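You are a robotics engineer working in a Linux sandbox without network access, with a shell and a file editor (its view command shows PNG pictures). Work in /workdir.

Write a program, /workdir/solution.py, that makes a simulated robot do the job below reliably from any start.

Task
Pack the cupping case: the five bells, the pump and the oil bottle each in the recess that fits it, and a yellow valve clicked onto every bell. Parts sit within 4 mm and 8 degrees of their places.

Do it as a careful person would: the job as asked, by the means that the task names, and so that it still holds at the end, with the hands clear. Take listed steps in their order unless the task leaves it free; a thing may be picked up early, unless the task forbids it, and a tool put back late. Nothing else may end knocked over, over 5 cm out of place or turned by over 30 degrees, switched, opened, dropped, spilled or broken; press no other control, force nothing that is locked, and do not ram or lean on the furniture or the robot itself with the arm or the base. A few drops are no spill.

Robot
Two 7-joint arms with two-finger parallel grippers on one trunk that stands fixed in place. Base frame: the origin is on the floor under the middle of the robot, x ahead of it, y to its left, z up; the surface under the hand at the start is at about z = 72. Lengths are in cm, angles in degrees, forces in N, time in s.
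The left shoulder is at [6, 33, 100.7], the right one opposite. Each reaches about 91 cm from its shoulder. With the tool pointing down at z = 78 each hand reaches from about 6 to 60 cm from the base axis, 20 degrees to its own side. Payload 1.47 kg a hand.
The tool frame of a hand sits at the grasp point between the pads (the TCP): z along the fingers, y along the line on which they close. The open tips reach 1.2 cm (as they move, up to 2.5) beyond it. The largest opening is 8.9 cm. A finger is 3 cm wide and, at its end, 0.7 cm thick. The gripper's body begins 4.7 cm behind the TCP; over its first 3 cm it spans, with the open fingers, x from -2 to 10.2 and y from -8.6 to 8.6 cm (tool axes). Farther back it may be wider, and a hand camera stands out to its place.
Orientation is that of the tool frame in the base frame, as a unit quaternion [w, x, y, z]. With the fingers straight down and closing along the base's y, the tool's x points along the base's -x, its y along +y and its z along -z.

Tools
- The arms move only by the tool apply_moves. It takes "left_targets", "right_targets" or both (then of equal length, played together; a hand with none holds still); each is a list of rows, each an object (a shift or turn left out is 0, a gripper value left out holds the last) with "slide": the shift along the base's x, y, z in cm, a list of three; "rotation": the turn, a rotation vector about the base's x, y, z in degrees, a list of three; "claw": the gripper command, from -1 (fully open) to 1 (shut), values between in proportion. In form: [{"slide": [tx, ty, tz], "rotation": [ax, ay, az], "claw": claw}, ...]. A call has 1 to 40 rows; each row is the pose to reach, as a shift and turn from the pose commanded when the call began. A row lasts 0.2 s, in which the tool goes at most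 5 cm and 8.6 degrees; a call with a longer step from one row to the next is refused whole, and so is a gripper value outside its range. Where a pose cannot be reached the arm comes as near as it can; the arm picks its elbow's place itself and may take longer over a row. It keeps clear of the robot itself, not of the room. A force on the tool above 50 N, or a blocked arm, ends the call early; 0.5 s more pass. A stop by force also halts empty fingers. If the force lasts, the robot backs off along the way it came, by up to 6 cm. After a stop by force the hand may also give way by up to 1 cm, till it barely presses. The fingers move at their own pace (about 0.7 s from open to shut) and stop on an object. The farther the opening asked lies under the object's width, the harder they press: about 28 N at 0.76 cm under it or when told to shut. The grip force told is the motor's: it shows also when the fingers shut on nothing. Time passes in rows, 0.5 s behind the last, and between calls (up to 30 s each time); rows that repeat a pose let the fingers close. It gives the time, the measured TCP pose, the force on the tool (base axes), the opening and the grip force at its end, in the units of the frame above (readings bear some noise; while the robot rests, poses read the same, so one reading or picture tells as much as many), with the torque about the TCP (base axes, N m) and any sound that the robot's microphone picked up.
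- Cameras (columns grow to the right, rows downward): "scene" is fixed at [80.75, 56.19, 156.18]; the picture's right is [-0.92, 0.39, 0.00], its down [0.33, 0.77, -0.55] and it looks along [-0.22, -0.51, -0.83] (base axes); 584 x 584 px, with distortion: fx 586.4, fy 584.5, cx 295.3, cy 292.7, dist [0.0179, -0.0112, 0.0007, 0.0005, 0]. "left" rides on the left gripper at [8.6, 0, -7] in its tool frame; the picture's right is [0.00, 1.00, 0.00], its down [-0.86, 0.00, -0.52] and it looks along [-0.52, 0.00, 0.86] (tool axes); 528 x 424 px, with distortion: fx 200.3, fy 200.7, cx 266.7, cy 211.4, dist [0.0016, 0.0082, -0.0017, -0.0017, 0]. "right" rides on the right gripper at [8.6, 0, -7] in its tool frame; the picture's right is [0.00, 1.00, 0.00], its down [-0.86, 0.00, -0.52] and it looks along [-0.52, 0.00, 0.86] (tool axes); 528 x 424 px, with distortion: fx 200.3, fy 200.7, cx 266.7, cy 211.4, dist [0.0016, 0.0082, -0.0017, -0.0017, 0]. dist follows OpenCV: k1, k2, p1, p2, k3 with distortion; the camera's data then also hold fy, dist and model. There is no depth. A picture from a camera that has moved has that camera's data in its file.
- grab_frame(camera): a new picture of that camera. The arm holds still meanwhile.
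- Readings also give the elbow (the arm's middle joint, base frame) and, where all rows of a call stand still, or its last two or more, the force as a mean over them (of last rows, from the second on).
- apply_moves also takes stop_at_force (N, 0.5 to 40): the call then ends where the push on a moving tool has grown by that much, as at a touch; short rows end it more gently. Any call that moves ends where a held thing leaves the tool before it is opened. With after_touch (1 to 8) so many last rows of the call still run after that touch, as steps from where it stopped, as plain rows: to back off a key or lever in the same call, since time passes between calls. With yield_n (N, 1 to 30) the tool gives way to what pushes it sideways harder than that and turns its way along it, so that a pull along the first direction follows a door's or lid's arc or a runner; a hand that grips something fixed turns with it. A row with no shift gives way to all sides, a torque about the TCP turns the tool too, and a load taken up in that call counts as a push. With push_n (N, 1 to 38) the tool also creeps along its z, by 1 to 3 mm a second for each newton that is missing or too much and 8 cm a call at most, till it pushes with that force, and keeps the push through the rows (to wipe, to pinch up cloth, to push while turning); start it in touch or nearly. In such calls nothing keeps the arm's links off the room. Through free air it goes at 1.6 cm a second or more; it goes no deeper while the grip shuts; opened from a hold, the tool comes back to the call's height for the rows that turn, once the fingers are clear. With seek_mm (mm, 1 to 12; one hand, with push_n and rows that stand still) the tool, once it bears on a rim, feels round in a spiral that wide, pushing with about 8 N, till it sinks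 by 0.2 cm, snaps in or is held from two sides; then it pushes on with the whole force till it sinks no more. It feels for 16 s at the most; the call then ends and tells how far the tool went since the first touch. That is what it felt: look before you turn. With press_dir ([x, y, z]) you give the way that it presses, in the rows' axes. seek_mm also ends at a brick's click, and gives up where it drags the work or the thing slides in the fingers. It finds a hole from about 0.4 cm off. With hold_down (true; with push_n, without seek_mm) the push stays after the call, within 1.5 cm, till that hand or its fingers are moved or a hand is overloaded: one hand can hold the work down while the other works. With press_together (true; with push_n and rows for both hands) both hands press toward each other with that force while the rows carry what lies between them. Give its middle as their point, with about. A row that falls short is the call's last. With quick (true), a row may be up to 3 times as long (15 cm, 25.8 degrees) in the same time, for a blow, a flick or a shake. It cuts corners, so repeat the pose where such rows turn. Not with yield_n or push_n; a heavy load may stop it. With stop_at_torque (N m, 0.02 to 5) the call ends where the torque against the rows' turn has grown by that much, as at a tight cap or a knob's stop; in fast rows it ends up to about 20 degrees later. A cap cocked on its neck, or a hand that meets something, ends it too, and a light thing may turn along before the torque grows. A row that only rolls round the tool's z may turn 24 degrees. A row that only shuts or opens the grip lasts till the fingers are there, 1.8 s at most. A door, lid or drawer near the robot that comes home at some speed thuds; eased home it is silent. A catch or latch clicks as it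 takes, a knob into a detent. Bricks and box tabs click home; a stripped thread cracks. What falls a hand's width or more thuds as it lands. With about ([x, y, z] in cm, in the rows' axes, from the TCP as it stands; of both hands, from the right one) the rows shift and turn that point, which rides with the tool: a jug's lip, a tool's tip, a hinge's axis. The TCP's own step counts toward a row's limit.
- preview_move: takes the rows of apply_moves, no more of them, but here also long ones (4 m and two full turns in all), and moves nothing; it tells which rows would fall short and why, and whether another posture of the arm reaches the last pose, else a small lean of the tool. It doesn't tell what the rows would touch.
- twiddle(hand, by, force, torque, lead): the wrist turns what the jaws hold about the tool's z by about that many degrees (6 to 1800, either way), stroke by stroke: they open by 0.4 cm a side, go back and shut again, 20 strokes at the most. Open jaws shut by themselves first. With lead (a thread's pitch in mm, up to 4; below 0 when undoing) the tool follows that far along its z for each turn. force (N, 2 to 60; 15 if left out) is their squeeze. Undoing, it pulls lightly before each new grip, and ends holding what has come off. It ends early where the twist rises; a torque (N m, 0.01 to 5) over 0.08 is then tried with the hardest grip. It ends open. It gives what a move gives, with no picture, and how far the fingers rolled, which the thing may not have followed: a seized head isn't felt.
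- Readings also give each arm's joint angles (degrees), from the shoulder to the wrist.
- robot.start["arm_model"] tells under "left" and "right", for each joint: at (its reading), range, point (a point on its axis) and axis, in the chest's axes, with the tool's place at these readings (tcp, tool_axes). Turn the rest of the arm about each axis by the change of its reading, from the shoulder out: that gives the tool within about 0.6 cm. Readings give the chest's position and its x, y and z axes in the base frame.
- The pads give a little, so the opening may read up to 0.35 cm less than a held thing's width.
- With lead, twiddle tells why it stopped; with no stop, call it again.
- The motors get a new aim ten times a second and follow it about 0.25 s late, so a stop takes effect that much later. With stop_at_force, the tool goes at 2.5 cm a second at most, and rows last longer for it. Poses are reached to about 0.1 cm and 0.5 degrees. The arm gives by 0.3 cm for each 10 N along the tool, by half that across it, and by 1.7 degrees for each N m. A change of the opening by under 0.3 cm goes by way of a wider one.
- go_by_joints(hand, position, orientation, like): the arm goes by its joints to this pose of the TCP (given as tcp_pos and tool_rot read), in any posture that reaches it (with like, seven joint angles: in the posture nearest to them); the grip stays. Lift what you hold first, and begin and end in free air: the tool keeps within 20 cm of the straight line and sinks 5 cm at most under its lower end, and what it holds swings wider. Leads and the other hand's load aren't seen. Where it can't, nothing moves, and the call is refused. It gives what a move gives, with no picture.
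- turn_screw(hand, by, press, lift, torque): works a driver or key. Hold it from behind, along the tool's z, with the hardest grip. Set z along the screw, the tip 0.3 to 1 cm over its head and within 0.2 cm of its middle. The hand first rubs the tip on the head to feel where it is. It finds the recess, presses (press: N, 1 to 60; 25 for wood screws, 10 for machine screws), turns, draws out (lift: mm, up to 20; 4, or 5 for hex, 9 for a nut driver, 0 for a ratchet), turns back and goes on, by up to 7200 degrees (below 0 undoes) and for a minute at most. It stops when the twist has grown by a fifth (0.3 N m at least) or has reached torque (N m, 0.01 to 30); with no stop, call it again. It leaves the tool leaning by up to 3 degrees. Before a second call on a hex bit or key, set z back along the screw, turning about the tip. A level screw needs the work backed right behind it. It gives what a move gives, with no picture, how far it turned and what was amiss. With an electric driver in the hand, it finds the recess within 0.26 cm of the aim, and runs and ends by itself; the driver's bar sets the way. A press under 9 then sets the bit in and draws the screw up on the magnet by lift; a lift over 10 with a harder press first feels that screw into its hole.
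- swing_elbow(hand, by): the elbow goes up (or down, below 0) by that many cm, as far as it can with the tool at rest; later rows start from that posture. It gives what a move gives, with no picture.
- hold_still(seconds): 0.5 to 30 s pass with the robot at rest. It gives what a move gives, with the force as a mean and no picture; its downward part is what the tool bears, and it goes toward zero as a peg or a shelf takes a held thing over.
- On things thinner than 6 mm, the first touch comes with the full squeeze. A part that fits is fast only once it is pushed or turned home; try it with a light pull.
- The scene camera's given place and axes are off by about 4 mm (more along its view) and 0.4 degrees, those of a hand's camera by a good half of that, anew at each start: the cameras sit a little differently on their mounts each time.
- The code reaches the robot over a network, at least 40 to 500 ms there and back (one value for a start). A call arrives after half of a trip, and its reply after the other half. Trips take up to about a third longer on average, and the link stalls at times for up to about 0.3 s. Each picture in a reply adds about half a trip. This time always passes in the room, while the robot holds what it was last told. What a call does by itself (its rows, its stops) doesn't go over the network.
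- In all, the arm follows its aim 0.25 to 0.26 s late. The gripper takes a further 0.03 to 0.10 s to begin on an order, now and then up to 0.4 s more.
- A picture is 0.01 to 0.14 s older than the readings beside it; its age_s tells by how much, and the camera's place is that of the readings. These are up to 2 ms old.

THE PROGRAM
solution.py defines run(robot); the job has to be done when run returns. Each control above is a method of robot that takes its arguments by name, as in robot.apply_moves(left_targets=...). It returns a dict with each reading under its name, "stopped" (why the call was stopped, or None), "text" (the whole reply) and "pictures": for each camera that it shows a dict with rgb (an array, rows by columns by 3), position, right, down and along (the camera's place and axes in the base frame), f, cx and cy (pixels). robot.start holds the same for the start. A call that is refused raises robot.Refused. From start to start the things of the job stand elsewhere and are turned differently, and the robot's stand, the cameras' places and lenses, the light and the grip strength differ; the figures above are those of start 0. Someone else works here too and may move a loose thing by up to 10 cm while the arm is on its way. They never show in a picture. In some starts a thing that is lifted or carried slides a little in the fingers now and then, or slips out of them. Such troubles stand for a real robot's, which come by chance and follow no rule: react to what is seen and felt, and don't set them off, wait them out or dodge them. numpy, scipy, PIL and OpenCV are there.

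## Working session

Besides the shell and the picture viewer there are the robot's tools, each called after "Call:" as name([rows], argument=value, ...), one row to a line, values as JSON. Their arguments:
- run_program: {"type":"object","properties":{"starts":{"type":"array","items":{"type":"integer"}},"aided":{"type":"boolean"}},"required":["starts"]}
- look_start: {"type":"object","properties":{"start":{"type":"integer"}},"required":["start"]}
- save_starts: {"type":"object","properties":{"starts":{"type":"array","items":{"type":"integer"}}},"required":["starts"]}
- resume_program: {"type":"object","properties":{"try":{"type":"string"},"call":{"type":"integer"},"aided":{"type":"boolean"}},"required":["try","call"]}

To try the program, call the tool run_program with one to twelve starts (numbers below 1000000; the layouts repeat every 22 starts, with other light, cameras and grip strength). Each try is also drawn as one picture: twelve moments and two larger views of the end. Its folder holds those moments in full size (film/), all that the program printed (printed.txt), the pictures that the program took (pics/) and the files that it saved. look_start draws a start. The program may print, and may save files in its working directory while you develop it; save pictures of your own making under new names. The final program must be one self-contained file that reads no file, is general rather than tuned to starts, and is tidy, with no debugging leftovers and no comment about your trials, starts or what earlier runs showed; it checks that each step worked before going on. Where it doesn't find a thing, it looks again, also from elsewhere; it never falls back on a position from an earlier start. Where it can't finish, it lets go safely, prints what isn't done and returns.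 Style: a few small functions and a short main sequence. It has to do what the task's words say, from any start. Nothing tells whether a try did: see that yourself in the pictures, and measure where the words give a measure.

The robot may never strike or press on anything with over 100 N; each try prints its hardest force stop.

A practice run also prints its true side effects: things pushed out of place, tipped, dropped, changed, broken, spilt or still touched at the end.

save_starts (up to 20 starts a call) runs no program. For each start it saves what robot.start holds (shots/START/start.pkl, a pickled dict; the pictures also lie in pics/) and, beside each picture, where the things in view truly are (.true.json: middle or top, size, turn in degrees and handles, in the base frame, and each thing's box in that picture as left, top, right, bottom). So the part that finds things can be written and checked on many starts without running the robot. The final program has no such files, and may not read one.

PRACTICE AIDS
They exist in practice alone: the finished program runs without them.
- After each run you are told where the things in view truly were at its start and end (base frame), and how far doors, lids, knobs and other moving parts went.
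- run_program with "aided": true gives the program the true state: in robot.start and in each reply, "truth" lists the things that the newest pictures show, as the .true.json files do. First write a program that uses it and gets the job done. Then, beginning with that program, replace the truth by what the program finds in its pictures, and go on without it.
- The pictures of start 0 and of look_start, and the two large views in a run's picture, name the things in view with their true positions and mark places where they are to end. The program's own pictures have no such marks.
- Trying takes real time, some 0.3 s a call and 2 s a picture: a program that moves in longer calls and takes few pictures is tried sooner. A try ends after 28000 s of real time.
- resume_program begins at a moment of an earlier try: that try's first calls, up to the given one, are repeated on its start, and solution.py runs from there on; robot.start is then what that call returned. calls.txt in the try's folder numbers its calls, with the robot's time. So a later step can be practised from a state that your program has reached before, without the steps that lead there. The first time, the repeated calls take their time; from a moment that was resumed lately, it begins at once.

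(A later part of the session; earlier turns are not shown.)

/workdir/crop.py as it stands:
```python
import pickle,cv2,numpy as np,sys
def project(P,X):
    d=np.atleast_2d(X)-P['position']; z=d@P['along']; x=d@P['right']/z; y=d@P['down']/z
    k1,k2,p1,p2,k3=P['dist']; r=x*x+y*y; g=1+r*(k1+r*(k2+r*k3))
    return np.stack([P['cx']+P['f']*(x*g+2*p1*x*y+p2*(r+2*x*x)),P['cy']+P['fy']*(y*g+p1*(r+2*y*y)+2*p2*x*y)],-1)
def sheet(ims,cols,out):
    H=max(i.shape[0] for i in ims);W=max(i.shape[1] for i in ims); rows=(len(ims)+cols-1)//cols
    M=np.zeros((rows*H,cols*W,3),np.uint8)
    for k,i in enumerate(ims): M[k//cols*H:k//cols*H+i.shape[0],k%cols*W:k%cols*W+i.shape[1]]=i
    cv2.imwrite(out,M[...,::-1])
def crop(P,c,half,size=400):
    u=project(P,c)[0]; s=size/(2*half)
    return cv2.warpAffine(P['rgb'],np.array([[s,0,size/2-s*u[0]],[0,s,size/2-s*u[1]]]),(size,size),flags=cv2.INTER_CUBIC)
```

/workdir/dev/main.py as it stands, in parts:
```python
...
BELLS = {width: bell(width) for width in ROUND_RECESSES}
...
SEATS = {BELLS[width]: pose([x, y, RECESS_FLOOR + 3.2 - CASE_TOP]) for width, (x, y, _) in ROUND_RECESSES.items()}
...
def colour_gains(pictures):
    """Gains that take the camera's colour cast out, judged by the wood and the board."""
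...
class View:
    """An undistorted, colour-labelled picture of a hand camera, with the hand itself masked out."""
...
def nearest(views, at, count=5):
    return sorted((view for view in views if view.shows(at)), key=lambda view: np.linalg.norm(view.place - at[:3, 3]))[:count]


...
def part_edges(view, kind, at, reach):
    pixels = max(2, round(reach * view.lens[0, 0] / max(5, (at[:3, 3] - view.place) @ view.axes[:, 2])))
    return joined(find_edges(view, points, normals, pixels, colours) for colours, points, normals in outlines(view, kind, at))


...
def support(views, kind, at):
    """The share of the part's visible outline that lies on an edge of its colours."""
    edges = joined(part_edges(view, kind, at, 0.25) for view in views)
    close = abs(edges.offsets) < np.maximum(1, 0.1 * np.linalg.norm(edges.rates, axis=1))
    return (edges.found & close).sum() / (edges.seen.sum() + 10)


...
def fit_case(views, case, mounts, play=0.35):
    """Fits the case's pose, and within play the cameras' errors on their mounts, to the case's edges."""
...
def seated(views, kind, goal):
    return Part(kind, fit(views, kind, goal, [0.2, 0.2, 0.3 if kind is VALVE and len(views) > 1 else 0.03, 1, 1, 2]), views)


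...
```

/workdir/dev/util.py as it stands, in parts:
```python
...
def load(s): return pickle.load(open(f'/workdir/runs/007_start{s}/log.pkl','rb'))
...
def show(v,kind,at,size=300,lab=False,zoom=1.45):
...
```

```bash
cd /workdir; sed -n 660,1009p dev/main.py
```

```text
    def touches(self):
        return bool(self.reading["stopped"]) or np.linalg.norm(self.reading[f"{self.hand}_ft_force"]) > 4

    def rows(self, start, path):
        shifts, turns = path[:, :3, 3] - start[:3, 3], turn_vector(path[:, :3, :3] @ start[:3, :3].T)
        return {f"{self.hand}_targets": [{"slide": shift.tolist(), "rotation": vector.tolist()} for shift, vector in zip(shifts, turns)]}

    def play(self, path, **options):
        start = self.tool
        for part in np.array_split(path, -(-len(path) // 24)):
            self.reading, start = self.robot.apply_moves(**self.rows(start, part), **options), part[-1]
            if self.reading["stopped"]:
                return

    def glide(self, target, pace=2.5, **options):
        self.play(route(self.hand, self.tool, target, pace)[1:], **options)

    def creep(self, target, tolerance=0.17):
        """Goes slowly to a pose and makes up for what it misses it by. Tells whether the way was free."""
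        aim = target
        for _ in range(4):
            self.glide(aim, 0.45, stop_at_force=5)
            if self.touches() or distance(self.tool, target) < tolerance:
                break
            aim = pose(0.3 * (self.tool - target)[:3, 3]) @ target
        return not self.touches()

    def travel(self, target, case, airspace=None, load=np.zeros((0, 3))):
        """Goes to a pose, or to the nearest above it, high enough to clear the table's things."""
        path = route(self.hand, self.tool, target, 3)
        points = carry(path, np.r_[hand_points(round(self.opening, 1)), load])
        needed = ((TALLEST if airspace is None else height_at(airspace, points)) + 1.2 - points[..., 2]).max(1)
        lifts = np.maximum(needed, np.minimum(TALLEST_PART + 1.2 - points[..., 2].min(1), headroom(points, case))).clip(0)
        steps = np.arange(len(path))
        path[:, 2, 3] += (lifts - 1.5 * (abs(steps - steps[:, None]) - 1).clip(0)).max(1)
        path = np.array([within_reach(self.hand, tool, 63) for tool in path])
        if distance(self.tool, path[0]) > 0.5:
            self.glide(path[0])
        if not self.reading["stopped"]:
            self.play(path[1:])
        if self.reading["stopped"] or distance(self.tool, path[-1]) > 3:
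            raise Trouble(f"the {self.hand} hand did not get through")

    def can_reach(self, stations):
        ends = [self.tool, *stations]
        path = np.concatenate([route(self.hand, start, end, 3)[::-8][::-1] for start, end in zip(ends, ends[1:])])
        return f"{self.hand} hand would fall short" not in self.robot.preview_move(**self.rows(self.tool, path[-40:]))

    def grip(self, opening):
        self.reading = self.robot.apply_moves(**{f"{self.hand}_targets": [{"claw": float(np.clip(1 - 2 * opening / OPEN, -1, 1))}]})

    def unwind(self):
        """Takes the parked pose in the posture that leaves the wrist the most room."""
        if distance(self.tool, self.home) > 3 or abs(np.subtract(self.reading[f"{self.hand}_joint angles"], PARKED_JOINTS)).max() > 45:
            self.glide(raised(self.tool, max(0, 98 - self.tool[2, 3])))
            orientation = np.roll(Rotation.from_matrix(self.home[:3, :3]).as_quat(), 1)
            self.reading = self.robot.go_by_joints(hand=self.hand, position=self.home[:3, 3].tolist(), orientation=orientation.tolist(), like=PARKED_JOINTS)

    def park(self, case):
        if distance(self.tool, self.home) > 3:
            self.travel(self.home, case)
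        self.unwind()

    def photograph(self):
        return dict(self.robot.grab_frame(camera=self.hand)["pictures"][self.hand], hand=self.hand, tool=self.tool, opening=self.opening)

    def look(self, table):
        return View(self.photograph(), self.gains, self.mount, table.ground)


# Looking the table over

def glance(arms):
    """The rough pose of the case, from high above the table's near edge."""
    for arm in arms:
        for heading in (0, 35 * arm.side):
            arm.glide(pose([46, 10 * arm.side, 97], pointing(heading, 45)))
            picture = arm.photograph()
            with suppress(Trouble):
                case, half = rectangle_of([View(picture, colour_gains([picture]), arm.mount)], RED, CASE_TOP)
                if half.prod() > 80:
                    arm.park(case)
                    return case
        arm.glide(arm.home)
    raise Trouble("the case is not in sight")


def survey(arms, case, jitter):
    """Looks the table over with both hands; jitter moves the viewpoints about."""
    views = []
    for arm in arms:
        pictures = []
        for x, y, z, twist, tilt in SURVEY + jitter * RANDOM.uniform(-1, 1, (len(SURVEY), 5)) * [3, 4, 1.5, 20, 5]:
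            place = pose([case[0, 3] + x, case[1, 3] + arm.side * y, z])
            arm.travel(within_reach(arm.hand, pose(place[:3, 3], pointing(bearing(arm.hand, place) + twist, tilt)), 59), case)
            pictures.append(arm.photograph())
        arm.park(case)
        arm.gains = colour_gains(pictures)
        views += [View(picture, arm.gains, np.zeros(6)) for picture in pictures]
    rough, mounts = rectangle_of(views, RED, CASE_TOP)[0], {arm.hand: np.zeros(6) for arm in arms}
    case = max((fit_case(views, start, mounts, 0.001) for start in (case, rough, rough @ pose(axes=turn(UP, 180)))), key=lambda found: found[2])[0]
    case, mounts, _ = fit_case(views, case, mounts)
    for arm in arms:
        arm.mount = mounts[arm.hand]
    return Table(views, case)


# Choosing a grasp

Move = namedtuple("Move", "arm width grasp start end job")


def strain(hand, tools):
    """How awkward these tool poses are for an arm; infinite where it cannot take them."""
    tilt, roll = np.degrees(np.arctan2(tools[..., 2, 0], -tools[..., 2, 2])), np.degrees(np.arcsin(tools[..., 2, 1].clip(-1, 1)))
    twist, reach = twist_of(hand, tools), reach_of(hand, tools)
    cost = ((tilt - 20) / 40) ** 2 + (roll / 12) ** 2 + (twist / 120) ** 2 + ((abs(reach - 43) - 14).clip(0) / 4) ** 2
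    return np.where((tilt > -41) & (tilt < 71) & (abs(roll) < 27) & (abs(twist) < 140) & (abs(reach - 42) < 21.5), cost, np.inf)


def crowding(tools, width, surroundings, case):
    """How near the hand comes to other things in these poses; infinite where it would touch something hard."""
    points = carry(tools.astype(np.float32), hand_points(width).astype(np.float32))
    depths = (height_at(surroundings, points) - points[..., 2:]).clip(0, 2)
    cost = (depths[..., 1:3].max(1) / 0.3).clip(0, 1) @ MARGIN_COSTS + 0.04 * depths[..., 3].sum(1)
    return np.where(depths[..., 0].any(1) | (headroom(points, case) < 4), np.inf, cost)


def holding_costs(arms, kind, at, surroundings, case):
    """For each arm and grasp, the least cost of holding a part at this pose, and the part's spin that gives it."""
    tools = (at @ kind.spins)[:, None, None] @ kind.grasps
    costs = np.array([strain(arm.hand, tools) for arm in arms]) + kind.grasp_costs / 2
    for width in np.unique(kind.grasp_widths):
        usable = np.argwhere(np.isfinite(costs).any(0) & (kind.grasp_widths == width)[:, None])
        for batch in np.array_split(usable, len(usable) // 1000 + 1):
            costs[(slice(None), *batch.T)] += crowding(tools[tuple(batch.T)], width, surroundings, case)
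    return costs.min(1), costs.argmin(1)


def options(arms, table, part, jobs, staged):
    """The first moves toward one of these jobs' goals, each with the cost of the whole way, by a free spot if staged."""
    kind, surroundings = part.kind, table.surroundings(part)
    poses = [part.at] + [raised(table.goal(job), DROPS.get(kind, 0)) for job in jobs]
    if staged:
        spot = table.free_spot(part)
        poses += [pose(spot - (kind.points @ axes[2]).min() * UP, axes) for axes in kind.stops]
    costs, spins = zip(*(holding_costs(arms, kind, at, surroundings, table.case) for at in poses))
    steps = np.array([[(one + other).min() + 3 for other in costs] for one in costs])
    remaining = np.r_[np.inf, np.zeros(len(jobs)), np.full(len(poses) - len(jobs) - 1, np.inf)]
    for _ in range(3):
        remaining[1:] = np.minimum(remaining, (steps + remaining).min(1))[1:]
    totals = costs[0] + np.array(costs) + remaining[:, None, None, None]
    for target, side, angle in np.argwhere(np.isfinite(totals).any(3)):
        grasp = side, angle, totals[target, side, angle].argmin()
        start, end = (poses[k] @ kind.spins[spins[k][grasp]] for k in (0, target))
        job = jobs[target - 1] if target <= len(jobs) else None
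        yield totals[target][grasp], Move(arms[side], kind.grasp_widths[angle], kind.grasps[grasp[1:]], start, end, job)


def plan(arms, table, part, jobs, daring):
    """The best first move that an arm can really make, or None; daring lets chance have a say."""
    for staged, limit in ((False, 6 + daring), (True, np.inf)):
        ranked = sorted(options(arms, table, part, jobs, staged), key=lambda option: option[0] + daring * RANDOM.random())
        for cost, move in ranked[:25]:
            pick, place = move.start @ move.grasp, move.end @ move.grasp
            if cost < limit and move.arm.can_reach([drawn_back(pick, HOVER), pick, drawn_back(pick, HOVER), raised(place, HOVER), place]):
                return move


# Moving a part

def reconsider(part, at, views, floor):
    """Updates a part that is thought to be at this pose from views, the first of which is fresh."""
    others = [found for start in guesses(views, part.kind, at[:3, 3], 0) for found in interpretations(views, part.kind, start, floor)]
    best = max(interpretations(views, part.kind, at, floor) + others, key=lambda found: found.score - 0.03 * (found in others))
    part.at, part.views = fit(views[:1], part.kind, best.at, [0.2, 0.2, 0.05, 1.5, 1.5, 1.5]), views
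    if support(views[:1], part.kind, part.at) < 0.33:
        raise Trouble(f"the {part.kind.name} is not where it was")


def reach_for(arms, table, part, jobs, daring):
    """Brings a hand over the part, and plans anew as long as the closer view changes the part's pose."""
    for _ in range(4):
        move = plan(arms, table, part, jobs, daring)
        if move is None:
            return None
        for arm in arms:
            if arm is not move.arm:
                arm.park(table.case)
        move.arm.travel(drawn_back(move.start @ move.grasp, HOVER), table.case, table.airspace())
        before = part.at
        reconsider(part, before, [move.arm.look(table), *part.views[:4]], table.floor)
        change = part.at @ np.linalg.inv(before)
        if distance(part.at, before) < 0.4 and np.linalg.norm(turn_vector(change[:3, :3])) < 7:
            return move._replace(start=change @ move.start)
    raise Trouble(f"the {part.kind.name} is hard to make out")


def pick_up(move, kind):
    """Grips the part and lifts it; returns its pose in the hand."""
    arm, pick = move.arm, move.start @ move.grasp
    arm.grip(move.width + FINGER_ROOM)
    above = carry(move.start, kind.points)[:, 2].max() + 0.6 - carry(pick, hand_points(move.width))[:, 2].min()
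    if not (arm.creep(drawn_back(pick, above)) and arm.creep(pick)):
        raise Trouble(f"something is in the way to the {kind.name}")
    arm.grip(move.width - 1.2)
    if not arm.holds() or abs(arm.opening - move.width + 0.05) > 0.3:
        raise Trouble(f"the fingers did not close on the {kind.name}")
    held = np.linalg.inv(arm.tool) @ move.start
    held[1, 3] = 0
    arm.glide(raised(arm.tool, 3), 1)
    return held


def in_hand(view, kind, tool, held):
    """The part's pose in the hand as a view shows it, allowing for it to have slid."""
    firm = Part(kind, fit([view], kind, tool @ held, [0.1, 0.03, 0.1, 1, 1.5, 1], tool[:3, :3]), [view])
    starts = [raised(tool @ held @ pose(), -drop) for drop in (0, 0.6, 1.2)]
    slid = [Part(kind, fit([view], kind, start, [0.6, 0.03, 0.6, 1, 12, 1], tool[:3, :3]), [view], 0.08) for start in starts]
    best = max([firm] + slid, key=lambda part: part.score)
    if best.score < 0.25:
        raise Trouble(f"the {kind.name} does not lie in the hand as it should")
    return np.linalg.inv(tool) @ best.at


def bring(move, table, kind, held):
    """Carries the part over its place, looks at both, and returns the tool pose that puts it there."""
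    arm, place, load = move.arm, move.end @ move.grasp, carry(held, kind.points)
    arm.travel(pose(HOVER * UP - 3 * unit(place[:3, 0] * [1, 1, 0])) @ place, table.case, table.airspace(), load)
    if not arm.holds():
        raise Trouble(f"the {kind.name} slipped out of the fingers")
    view, end = arm.look(table), move.end
    if move.job:
        before = table.goal(move.job)
        table.follow(view, arm, move.job)
        end = raised(table.goal(move.job) @ np.linalg.inv(before) @ end, -DROPS.get(kind, 0))
    place = end @ np.linalg.inv(in_hand(view, kind, arm.tool, held))
    arm.travel(raised(place, 3), table.case, table.airspace(), load)
    return place


def press(arm, force, depth):
    """Pushes straight down till this force is met, depth further down at the most; returns whether something clicked."""
    arm.glide(raised(arm.tool, -depth - force / 8), 0.2, stop_at_force=force)
    return "snap" in arm.reading["text"]


def insert(arm, kind, place):
    """Lowers the held part into its seat, and feels for the way in if it meets a rim."""
    def height():
        return arm.tool[2, 3] - place[2, 3]

    entry, force = (1.0, 15) if kind is VALVE else (CASE_TOP - RECESS_FLOOR, 4)
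    if arm.creep(raised(place, entry + 0.3), 0.09):
        arm.creep(raised(place, entry - 0.2), 0.12)
    clicked = press(arm, 3, height())
    if height() > entry - 0.3:
        arm.play(np.array([arm.tool] * 3), push_n=8, seek_mm=5, press_dir=[0, 0, -1])
        clicked |= "snap" in arm.reading["text"]
    if height() > entry - 0.3:
        raise Trouble(f"the {kind.name} does not go in")
    if kind is VALVE and not (clicked or press(arm, force, height()) or press(arm, 25, height())):
        raise Trouble("the valve did not click")


def level_pump(arms, table):
    """Presses on both ends of the pump's handle, which could otherwise stay wedged askew in its slot."""
    top = table.case @ pose([*HANDLE_SLOT[:2], 1 + tip_depth(2.6)])
    arm, tool = min(((arm, top @ pose(axes=pointing(heading, 0))) for arm in arms for heading in (90, -90)), key=lambda way: strain(way[0].hand, way[1]))
    arm.travel(raised(tool, HOVER), table.case, table.airspace())
    arm.grip(2.6)
    arm.creep(raised(tool, 1.5))
    press(arm, 10, 1.5)
    level = arm.tool[2, 3] < tool[2, 3] + 0.35
    let_go(arm)
    arm.park(table.case)
    if not level:
        raise Trouble("the pump's handle stands proud")


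def let_go(arm):
    arm.grip(arm.opening + FINGER_ROOM * arm.holds())
    arm.glide(drawn_back(arm.tool, HOVER), 1.5)
    arm.grip(OPEN)


def transfer(move, table, part):
    """Carries out one move and checks by eye where the part has come to lie."""
    arm, kind = move.arm, part.kind
    try:
        held = pick_up(move, kind)
        table.parts.remove(part)
        place = bring(move, table, kind, held)
        if move.job:
            insert(arm, kind, place)
        elif arm.creep(raised(place, 0.5)):
            press(arm, 3, 0.5)
    except Trouble:
        if arm.holds() and distance(arm.tool, move.start @ move.grasp) > 1:
            arm.travel(drawn_back(move.start @ move.grasp, HOVER), table.case)
            arm.creep(move.start @ move.grasp)
        raise
    finally:
        let_go(arm)
    table.parts.append(part)
    if move.job:
        placed = seated([arm.look(table)], kind, table.goal(move.job))
        part.at, part.views = placed.at, placed.views
        if placed.score < 0.3 or not table.is_done(move.job):
            raise Trouble(f"the {kind.name} is not in its place")
    else:
        reconsider(part, move.end, [arm.look(table)], table.floor)
    arm.park(table.case)


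def work_on(arms, table, job, daring):
    """Does one job, if a part for it is in sight and there is a way."""
    for part in sorted(table.loose(job.kind), key=lambda part: -part.at[2, 2]):
        for _ in range(4):
            move = reach_for(arms, table, part, [job], daring)
            if move is None:
                break
            transfer(move, table, part)
            if move.job:
                return level_pump(arms, table) if job.kind is PUMP else None


def run(robot):
    arms, case, left, setbacks = [Arm(robot, hand) for hand in SHOULDERS], None, JOBS, Counter()
    for arm in arms:
        arm.unwind()
    for attempt in range(ROUNDS + 1):
        job = None
        try:
            case = glance(arms) if case is None else case
            table = survey(arms, case, attempt > 0)
            case, left = table.case, [job for job in JOBS if not table.is_done(job)]
            if not left or attempt == ROUNDS:
                break
            for job in sorted(left, key=lambda job: setbacks[job] // 2):
                if table.goal(job) is not None:
                    work_on(arms, table, job, setbacks[job])
        except (Trouble, robot.Refused) as trouble:
            print(f"Looking again: {trouble}.")
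            setbacks[job] += 1
        for arm in arms:
            with suppress(Trouble, robot.Refused):
                arm.park(case)
    print("Not done: " + "; ".join(job.name for job in left) if left else "The case is packed.")
```

```bash
cd /workdir; cat dev/wrap.py; cat dev/util.py; cat solution.py; cat dev/t6.py
```

```text
import sys,os,time,pickle,traceback,shutil,importlib.util
import numpy as np
def load():
    shutil.copy('/workdir/dev/main.py','main_used.py')
    spec=importlib.util.spec_from_file_location('main','main_used.py'); M=importlib.util.module_from_spec(spec); spec.loader.exec_module(M); return M
np.set_printoptions(precision=2,suppress=True,linewidth=250,legacy='1.25')
def go(robot,entry='run'):
    M=load(); F=open('log.txt','w',buffering=1); S=dict(truth=None,n=0,calls=0,t=0,pics=[]); t00=time.time()
    def log(*a): print(*a,file=F)
    class Spy:
        Refused=robot.Refused; start=robot.start
        def __getattr__(s,name):
            f=getattr(robot,name)
            def call(**k):
                S['calls']+=1
                try: r=f(**k)
                except robot.Refused as e: log('  REFUSED',name,e); raise
                extra=[l[:200] for l in r['text'].split('\n') if not l.startswith(('time_s','left_','right_','chest','left joints','right joints','stops so far'))]
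                if name=='grab_frame':
                    S['truth']=r.get('truth')
                elif name=='preview_move':
                    if 'short' in r['text']: log('    preview',r['text'][:260].replace('\n',' | '))
                else:
                    h=k.get('hand') or ('left' if 'left_targets' in k else 'right'); rows=k.get(h+'_targets',[{}]); S['t']=r['time_s']
                    log('      #%d %.0fs'%(S['calls'],r['time_s']),h[0],name[:2],len(rows),np.array(rows[-1].get('slide',rows[-1].get('claw',0))),{a:b for a,b in k.items() if a in('stop_at_force','seek_mm','push_n')} or '','->',np.array(r[h+'_tcp_pos']),'F',r[h+'_ft_force'],'w',r[h+'_width'],r[h+'_finger_force'],np.round(r[h+'_joint angles']).astype(int) if len(rows)>8 or name[0]=='g' else '',('STOP '+r['stopped'][:70]) if r['stopped'] else '',[e for e in extra if not e.startswith('stopped')] or '')
                return r
            return call
    def tilt(kind,at): return np.degrees(np.arccos(np.clip(at[2,2] if kind is not M.PUMP else abs(at[2,1]),-1,1)))
    def kind_of(t):
        n=t['name']
        return M.BELLS[t['size'][0]] if 'bell' in n else M.VALVE if 'valve' in n else M.BOTTLE if 'bottle' in n else M.PUMP if 'pump' in n else None
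    def d(kind,at,T=None):
        s='%s %s t%.0f'%(kind.name,at[:3,3],tilt(kind,at))
        c=[t for t in (T or S['truth'] or []) if 'centre' in t and kind_of(t) is kind]
        if c:
            t=min(c,key=lambda t:np.linalg.norm(at[:3,3]-t['centre'])); s+=' ERR %s true t%s y%s'%(at[:3,3]-t['centre'],t['tilt'],t['yaw'])
        return s
    def desc(h,t):
        w=t[:3,3]-24.7*t[:3,2]-M.SHOULDERS[h]
        return '[%5.1f %5.1f %4.1f] ti%4d ro%3d tw%4d re%3d'%(*t[:3,3],np.degrees(np.arctan2(t[2,0],-t[2,2])),np.degrees(np.arcsin(t[2,1])),M.twist_of(h,t),np.hypot(w[2],np.hypot(w[0],w[1])-7.6))
    def hook(obj,name,after=None,before=None):
        f=getattr(obj,name,None)
        if f is None: return
        def g(*a,**k):
            if before: before(*a,**k)
            r=f(*a,**k)
            if after: after(r,*a,**k)
            return r
        setattr(obj,name,g)
    allT=[]
    def photo(r,arm):
        S['n']+=1; allT[:0]=S['truth'] or []; os.makedirs('views',exist_ok=True)
        pickle.dump(dict(r,gains=arm.gains,mount=arm.mount,truth=S['truth']),open('views/%03d.pkl'%S['n'],'wb')); log('    picture',S['n'])
    hook(M.Arm,'photograph',photo)
    def surveyed(T,arms,*a):
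        log('SURVEY case',T.case[:3,3],M.turn_vector(T.case[:3,:3]),[a.mount for a in arms],'real %.0f'%(time.time()-t00))
        pickle.dump((T.case,T.ground,T.cloth,[(p.kind.name,p.at) for p in T.parts]),open('views/ground.pkl','wb')); shutil.copy('views/ground.pkl','views/table%03d.pkl'%S['n'])
        for p in T.parts: log('   ',d(p.kind,p.at,allT),'s%.2f'%p.score)
        log('   left:',[j.name for j in M.JOBS if not T.is_done(j)])
    hook(M,'survey',surveyed,lambda *a: allT.clear())
    hook(M,'plan',lambda m,arms,table,part,*a: log('PLAN',d(part.kind,part.at,allT).split('ERR')[0],*(['NONE'] if m is None else [m.arm.hand,'w',m.width,desc(m.arm.hand,m.start@m.grasp),'->',desc(m.arm.hand,m.end@m.grasp),m.job.name if m.job else 'STAGE'])))
    hook(M,'reconsider',lambda r,part,*a: log('  seen',d(part.kind,part.at),'s%.2f'%M.support(part.views[:1],part.kind,part.at)))
    def inhand(r,view,kind,tool,held):
        c=r@np.linalg.inv(held)
        log('  in hand',d(kind,tool@r),'moved',r[:3,3]-held[:3,3],M.turn_vector(c[:3,:3]),'s%.2f'%M.support([view],kind,tool@r),'| expected',d(kind,tool@held),'s%.2f'%M.support([view],kind,tool@held))
    hook(M,'in_hand',inhand,lambda view,kind,tool,held: pickle.dump((kind.name,tool,held),open('views/held%03d.pkl'%S['n'],'wb')))
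    hook(M,'fit_case',lambda r,views,case,*a: len(views)==1 and log('  case',r[0][:3,3],'moved',r[0][:3,3]-case[:3,3],M.turn_vector(r[0][:3,:3])[2].round(2),'n',r[2]))
    hook(M,'seated',lambda r,views,kind,goal: len(views)==1 and log('  seated',d(kind,r.at),'off',r.at[:3,3]-goal[:3,3],'s%.2f'%r.score))
    hook(M,'insert',None,lambda arm,kind,place,*a: log('  insert',kind.name,place[:3,3]))
    def say(*a): log('PRINT',*a); print(*a)
    M.print=say
    try: getattr(M,entry)(Spy())
    except Exception: log(traceback.format_exc()); raise
    print('pictures',S['n'],'calls',S['calls'],'robot %.0f s'%S['t'],'real %.0f s'%(time.time()-t00))
import sys,pickle,glob,time; sys.path[:0]=['/workdir/dev','/workdir']
import numpy as np,cv2
from crop import sheet
import main as M
from main import *
np.set_printoptions(precision=2,suppress=True,linewidth=170,legacy='1.25')
PAL={1:(0,0,0),2:(190,150,100),4:(40,60,160),8:(200,0,0),16:(0,220,220),32:(255,255,255),64:(255,255,0),128:(255,120,0),256:(0,160,0),512:(255,0,255)}
LUT=np.zeros((1025,3),np.uint8)
for k,v in PAL.items(): LUT[k]=v
STARTS=(0,3,4,6,9,11,17,18,27,31,36,37)
def load(s): return pickle.load(open(f'/workdir/runs/007_start{s}/log.pkl','rb'))
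def mkviews(L):
    g={cam:colour_gains([P for P in L if P['cam']==cam and P['tag'] in('survey','case')]) for cam in('left','right')}
    V=[]
    for P in L:
        if P['cam']=='scene': continue
        v=View(dict(P,hand=P['cam'],tool=pose(*P['tool']),opening=P['width']),g[P['cam']],np.zeros(6)); v.tag=P['tag']; V.append(v)
    C=[v for v in V if v.tag in ('survey','case')]
    case,m,n=fit_case(C,rectangle_of(C,RED,CASE_TOP)[0],{'left':np.zeros(6),'right':np.zeros(6)})
    G=ground_heights(C,case)
    for v in V: v.mount(m[v.hand]); v.ground=G
    return V,C,case
def truths(L):
    T={}
    for P in L:
        for t in P['truth']: T[(t['name'],tuple(t.get('centre',[0])))]=t
    return list(T.values())
def kind_of(t):
    n=t['name']
    return BELLS[t['size'][0]] if 'bell' in n else VALVE if 'valve' in n else BOTTLE if 'bottle' in n else PUMP if 'pump' in n else None
def tilt_of(kind,at): return np.degrees(np.arccos(np.clip(at[2,2] if kind is not PUMP else abs(at[2,1]),-1,1)))
def show(v,kind,at,size=300,lab=False,zoom=1.45):
    c=at[:3,3]; H=np.ptp(kind.points,axis=0).max()
    u=v.project(c); k=size/(zoom*H*200/((c-v.place)@v.axes[:,2])); A=np.array([[k,0,size/2-k*u[0]],[0,k,size/2-k*u[1]]])
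    im=cv2.warpAffine(v.rgb.clip(0,255).astype(np.uint8),A,(size,size),flags=cv2.INTER_CUBIC) if not lab else cv2.warpAffine(LUT[v.labels],A,(size,size),flags=0)
    for col,p,n in outlines(v,kind,at):
        e=find_edges(v,p,n,2,col)
        for q,o,ff,nn in zip(v.project(p),e.offsets,e.found,n):
            cv2.circle(im,tuple(((A@[*q,1])*8).round().astype(int)),8,(255,0,255) if not lab else (128,0,128),-1,16,3)
            if ff: cv2.circle(im,tuple(((A@[*(q+o*nn),1])*8).round().astype(int)),6,(0,255,0),-1,16,3)
    return im
def hmap(T):
    h=np.maximum(T.heights(),T.cloth)[::-1,::-1]
    return cv2.applyColorMap(((h-71.5)*22).clip(0,255).astype(np.uint8),cv2.COLORMAP_TURBO)[...,::-1]
KN={k.name:k for k in [*BELLS.values(),VALVE,BOTTLE,PUMP]}
@cache
def gr(run): return pickle.load(open(glob.glob(f'/workdir/runs/{run}*/views/ground.pkl')[0],'rb'))[1]
def rv(run,n):
    P=pickle.load(open(glob.glob(f'/workdir/runs/{run}*/views/%03d.pkl'%n)[0],'rb')); v=View(P,P['gains'],P['mount'],gr(run)); v.truth=P['truth']; v.tool=P['tool']; return v
def img(v): return v.rgb.clip(0,255).astype(np.uint8)
def rh(run,n):
    k,tool,held=pickle.load(open(glob.glob(f'/workdir/runs/{run}*/views/held%03d.pkl'%n)[0],'rb')); return KN[k],tool,held
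import sys; sys.path.insert(0,'/workdir/dev')
import wrap
def run(robot): wrap.go(robot)
from util import *
err={}; ims=[]
for s in STARTS:
    L=load(s); V,S,case=mkviews(L); T=[t for t in truths(L) if kind_of(t)]
    t0=time.time(); W=Table(S,case); out=[]; ims.append(hmap(W))
    pickle.dump((case,W.ground,W.cloth,[(p.kind.name,p.at) for p in W.parts]),open(f'/workdir/dev/table{s}.pkl','wb'))
    for p in W.parts:
        t=min([t for t in T if kind_of(t) is p.kind],key=lambda t:np.linalg.norm(p.at[:3,3]-t['centre'])); e=p.at[:3,3]-t['centre']
        tilt=tilt_of(p.kind,p.at)
        err.setdefault(p.kind.name,[]).append([*e,tilt-t['tilt'],p.score])
        if np.linalg.norm(e)>.25 or abs(tilt-t['tilt'])>5 or p.score<.45: out.append((p.kind.name,p.at[:3,3].round(1),e.round(2),round(tilt),t['tilt'],round(p.score,2),len(p.views)))
    print(s,len(W.parts),len(T),'t %.1f'%(time.time()-t0),[(t['name'],t['centre']) for t in T if min(np.linalg.norm(p.at[:3,3]-t['centre']) for p in W.parts)>1])
    for o in out: print('    ',*o)
for k,e in err.items(): print(k,np.median(e,0),1.48*np.median(abs(e-np.median(e,0)),0),np.min(e,0)[-1].round(2))
sheet(ims,3,'/workdir/v/m1.png')
```

```bash
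cd /workdir; for s in 0 1 3 4; do echo == $s; grep -n "SURVEY\|left:\|PRINT" runs/010_start$s/log.txt | cut -c1-230; ls runs/010_start$s/views | grep table; done
```

```text
== 0
34:SURVEY case [72.44 11.   75.45] [-0.   -0.    0.03] [array([ 0.13,  0.14,  0.18, -0.04,  0.2 , -0.04]), array([ 0.07, -0.07, -0.13,  0.01,  0.08, -0.  ])] real 130
47:   left: ['5.8 cm bell into its recess', '5.1 cm bell into its recess', '4.4 cm bell into its recess', '3.7 cm bell into its recess', '3.0 cm bell into its recess', 'pump into its recess', 'oil bottle into its recess', 'valve o
451:SURVEY case [72.46 10.99 75.45] [-0.   -0.    0.01] [array([ 0.14,  0.15,  0.19, -0.03,  0.19, -0.02]), array([ 0.05, -0.03, -0.13,  0.07,  0.1 , -0.04])] real 1118
463:   left: ['3.0 cm bell into its recess', 'valve onto the 3.0 cm bell']
493:SURVEY case [72.46 11.   75.45] [ 0.   -0.   -0.01] [array([ 0.13,  0.16,  0.2 , -0.01,  0.17, -0.03]), array([ 0.06, -0.04, -0.12,  0.08,  0.06, -0.03])] real 1229
505:   left: ['3.0 cm bell into its recess', 'valve onto the 3.0 cm bell']
535:SURVEY case [72.44 10.98 75.45] [ 0.   -0.   -0.02] [array([ 0.16,  0.17,  0.2 , -0.06,  0.15, -0.06]), array([ 0.03, -0.07, -0.12, -0.02,  0.15, -0.01])] real 1333
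547:   left: ['3.0 cm bell into its recess', 'valve onto the 3.0 cm bell']
576:SURVEY case [72.46 11.   75.45] [ 0. -0. -0.] [array([ 0.15,  0.12,  0.18, -0.09,  0.17, -0.03]), array([ 0.02,  0.  , -0.14,  0.13,  0.14, -0.02])] real 1463
588:   left: ['3.0 cm bell into its recess', 'valve onto the 3.0 cm bell']
616:SURVEY case [72.47 10.99 75.45] [ 0.   -0.   -0.02] [array([ 0.13,  0.13,  0.2 , -0.02,  0.18,  0.01]), array([ 0.02, -0.07, -0.13,  0.03,  0.17, -0.01])] real 1603
628:   left: ['3.0 cm bell into its recess', 'valve onto the 3.0 cm bell']
629:PRINT Not done: 3.0 cm bell into its recess; valve onto the 3.0 cm bell
table013.pkl
table063.pkl
table075.pkl
table087.pkl
table099.pkl
table111.pkl
== 1
34:SURVEY case [67.49 10.96 75.45] [-0. -0.  0.] [array([ 0.02, -0.13, -0.23,  0.17,  0.29, -0.  ]), array([ 0.22,  0.1 ,  0.15,  0.16, -0.18, -0.24])] real 131
47:   left: ['5.8 cm bell into its recess', '5.1 cm bell into its recess', '4.4 cm bell into its recess', '3.7 cm bell into its recess', '3.0 cm bell into its recess', 'pump into its recess', 'oil bottle into its recess', 'valve o
118:PRINT Looking again: the left hand did not get through.
147:SURVEY case [67.5  10.97 75.45] [-0.   -0.    0.02] [array([-0.05, -0.13, -0.23,  0.13,  0.41, -0.05]), array([ 0.24,  0.11,  0.16,  0.21, -0.22, -0.26])] real 396
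160:   left: ['4.4 cm bell into its recess', '3.7 cm bell into its recess', '3.0 cm bell into its recess', 'pump into its recess', 'oil bottle into its recess', 'valve onto the 5.8 cm bell', 'valve onto the 5.1 cm bell', 'valve on
420:PRINT Looking again: the fingers did not close on the valve.
450:SURVEY case [67.5  10.94 75.45] [-0.   -0.   -0.04] [array([ 0.03, -0.14, -0.23,  0.11,  0.24, -0.01]), array([ 0.24,  0.1 ,  0.17,  0.16, -0.22, -0.23])] real 1192
463:   left: ['valve onto the 4.4 cm bell', 'valve onto the 3.7 cm bell', 'valve onto the 3.0 cm bell']
588:SURVEY case [67.51 10.95 75.45] [-0.   -0.    0.01] [array([ 0.03, -0.14, -0.22,  0.1 ,  0.24, -0.05]), array([ 0.21,  0.1 ,  0.16,  0.15, -0.16, -0.28])] real 1605
601:   left: []
602:PRINT The case is packed.
table013.pkl
table032.pkl
table069.pkl
table090.pkl
== 3
34:SURVEY case [67.52  0.98 75.45] [-0.  0.  0.] [array([ 0.09, -0.03, -0.16,  0.18, -0.14,  0.23]), array([ 0.38,  0.26, -0.27,  0.13, -0.47, -0.09])] real 125
47:   left: ['5.8 cm bell into its recess', '5.1 cm bell into its recess', '4.4 cm bell into its recess', '3.7 cm bell into its recess', '3.0 cm bell into its recess', 'pump into its recess', 'oil bottle into its recess', 'valve o
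481:SURVEY case [67.56  0.97 75.45] [-0.    0.   -0.03] [array([-0.03,  0.03, -0.13,  0.3 ,  0.08,  0.32]), array([ 0.39,  0.33, -0.27,  0.22, -0.47, -0.13])] real 1236
493:   left: ['3.0 cm bell into its recess', 'valve onto the 3.0 cm bell']
520:SURVEY case [67.57  0.95 75.45] [-0.    0.   -0.09] [array([ 0.05,  0.01, -0.16,  0.28, -0.05,  0.28]), array([ 0.4 ,  0.31, -0.28,  0.18, -0.42, -0.03])] real 1333
532:   left: ['3.0 cm bell into its recess', 'valve onto the 3.0 cm bell']
559:SURVEY case [67.57  0.97 75.45] [-0.  0.  0.] [array([ 0.02,  0.03, -0.15,  0.25, -0.01,  0.26]), array([ 0.36,  0.27, -0.27,  0.14, -0.4 , -0.1 ])] real 1463
571:   left: ['3.0 cm bell into its recess', 'valve onto the 3.0 cm bell']
599:SURVEY case [67.58  0.94 75.45] [-0.   -0.    0.03] [array([ 0.09,  0.02, -0.17,  0.29, -0.02,  0.25]), array([ 0.35,  0.29, -0.3 ,  0.17, -0.37, -0.12])] real 1612
610:   left: ['5.8 cm bell into its recess', '3.0 cm bell into its recess', 'valve onto the 5.8 cm bell', 'valve onto the 3.0 cm bell']
640:SURVEY case [67.6   0.96 75.45] [-0.   -0.   -0.04] [array([ 0.  ,  0.06, -0.16,  0.46,  0.06,  0.28]), array([ 0.36,  0.25, -0.27,  0.15, -0.39, -0.03])] real 1752
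652:   left: ['3.0 cm bell into its recess', 'valve onto the 3.0 cm bell']
653:PRINT Not done: 3.0 cm bell into its recess; valve onto the 3.0 cm bell
table013.pkl
table068.pkl
table080.pkl
table092.pkl
table104.pkl
table116.pkl
== 4
34:SURVEY case [67.44 -3.98 75.45] [-0.  0. -0.] [array([ 0.19,  0.12,  0.42,  0.11,  0.08, -0.06]), array([0.3 , 0.4 , 0.07, 0.14, 0.04, 0.28])] real 119
47:   left: ['5.8 cm bell into its recess', '5.1 cm bell into its recess', '4.4 cm bell into its recess', '3.7 cm bell into its recess', '3.0 cm bell into its recess', 'pump into its recess', 'oil bottle into its recess', 'valve o
317:PRINT Looking again: the fingers did not close on the valve.
348:SURVEY case [67.43 -3.96 75.45] [0.   0.   0.06] [array([ 0.19,  0.16,  0.44,  0.15,  0.09, -0.08]), array([0.29, 0.38, 0.06, 0.09, 0.01, 0.22])] real 809
361:   left: ['valve onto the 5.1 cm bell', 'valve onto the 4.4 cm bell', 'valve onto the 3.7 cm bell', 'valve onto the 3.0 cm bell']
542:SURVEY case [67.43 -3.95 75.45] [-0.   0.   0.1] [array([ 0.21,  0.24,  0.46,  0.26,  0.09, -0.09]), array([0.2 , 0.41, 0.08, 0.13, 0.14, 0.23])] real 1324
555:   left: ['3.0 cm bell into its recess', 'valve onto the 3.0 cm bell']
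559:PRINT Looking again: the 3.0 cm bell is not where it was.
588:SURVEY case [67.44 -3.97 75.45] [-0.    0.    0.03] [array([ 0.21,  0.17,  0.44,  0.15,  0.1 , -0.04]), array([0.25, 0.42, 0.08, 0.14, 0.07, 0.26])] real 1467
600:   left: ['5.8 cm bell into its recess', '3.0 cm bell into its recess', 'valve onto the 5.8 cm bell', 'valve onto the 3.0 cm bell']
604:PRINT Looking again: the 3.0 cm bell is not where it was.
635:SURVEY case [67.46 -3.95 75.45] [-0.    0.    0.04] [array([ 0.17,  0.18,  0.44,  0.16,  0.08, -0.06]), array([0.22, 0.39, 0.09, 0.16, 0.09, 0.2 ])] real 1625
647:   left: ['3.0 cm bell into its recess', 'valve onto the 3.0 cm bell']
674:SURVEY case [67.46 -3.99 75.45] [-0.    0.    0.02] [array([ 0.23,  0.1 ,  0.43,  0.04,  0.04, -0.02]), array([0.26, 0.4 , 0.09, 0.13, 0.08, 0.28])] real 1752
687:   left: ['3.0 cm bell into its recess', 'valve onto the 3.0 cm bell']
688:PRINT Not done: 3.0 cm bell into its recess; valve onto the 3.0 cm bell
table013.pkl
table053.pkl
table082.pkl
table095.pkl
table108.pkl
table120.pkl
```

```bash
cd /workdir; cat >> dev/util.py <<'E'
def sv(run,n):
    """views, case and table pickle of the survey that ended with picture n"""
    d=glob.glob(f'/workdir/runs/{run}*/views')[0]
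    P=[pickle.load(open(d+'/%03d.pkl'%k,'rb')) for k in range(n-11,n+1)]
    case,ground,cloth,parts=pickle.load(open(d+'/table%03d.pkl'%n,'rb'))
    V=[]
    for h in('left','right'):
        ps=[p for p in P if p['hand']==h]; g=colour_gains(ps)
        for p in ps: v=View(p,g,np.zeros(6),ground); v.truth=p['truth']; V.append(v)
    case,m,_=fit_case(V,case,{'left':np.zeros(6),'right':np.zeros(6)})
    return V,case
E
cat > dev/t2.py <<'E'
from util import *
ims=[]
for run,n in (('010_start0',63),('010_start3',104),('010_start4',95)):
    V,case=sv(run,n)
    for w in (3.0,5.8):
        k=BELLS[w]; g=case@SEATS[k]; near=nearest(V,g); p=seated(near,k,g)
        print(run,w,p.at[:3,3]-g[:3,3],p.score,[round(support([v],k,g),2) for v in near],[part_edges(v,k,g,.25).seen.sum() for v in near])
        if w==3.0 or run=='010_start3':
            ims+=[show(v,k,g,260) for v in near[:3]]+[show(v,k,g,260,True) for v in near[:3]]
sheet(ims,6,'/workdir/v/m1.png')
E
cd dev; python t2.py
```

```text
010_start0 3.0 [-0.04  0.03 -0.  ] 0.26737967914438504 [0.13, 0.2, 0.27, 0.22, 0.2] [36, 35, 35, 40, 31]
010_start0 5.8 [ 0.01  0.01 -0.  ] 0.5830258302583026 [0.64, 0.5, 0.45, 0.43, 0.52] [48, 50, 67, 46, 51]
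010_start3 3.0 [ 0.03  0.13 -0.  ] 0.27472527472527475 [0.15, 0.0, 0.17, 0.34, 0.1] [37, 33, 37, 34, 32]
010_start3 5.8 [0.14 0.09 0.  ] 0.5945945945945946 [0.38, 0.23, 0.37, 0.27, 0.24] [64, 56, 61, 52, 44]
010_start4 3.0 [ 0.08  0.   -0.  ] 0.2670807453416149 [0.11, 0.07, 0.21, 0.23, 0.13] [34, 33, 29, 34, 20]
010_start4 5.8 [ 0.03 -0.01 -0.01] 0.5351170568561873 [0.43, 0.47, 0.53, 0.47, 0.37] [72, 66, 50, 47, 53]
```

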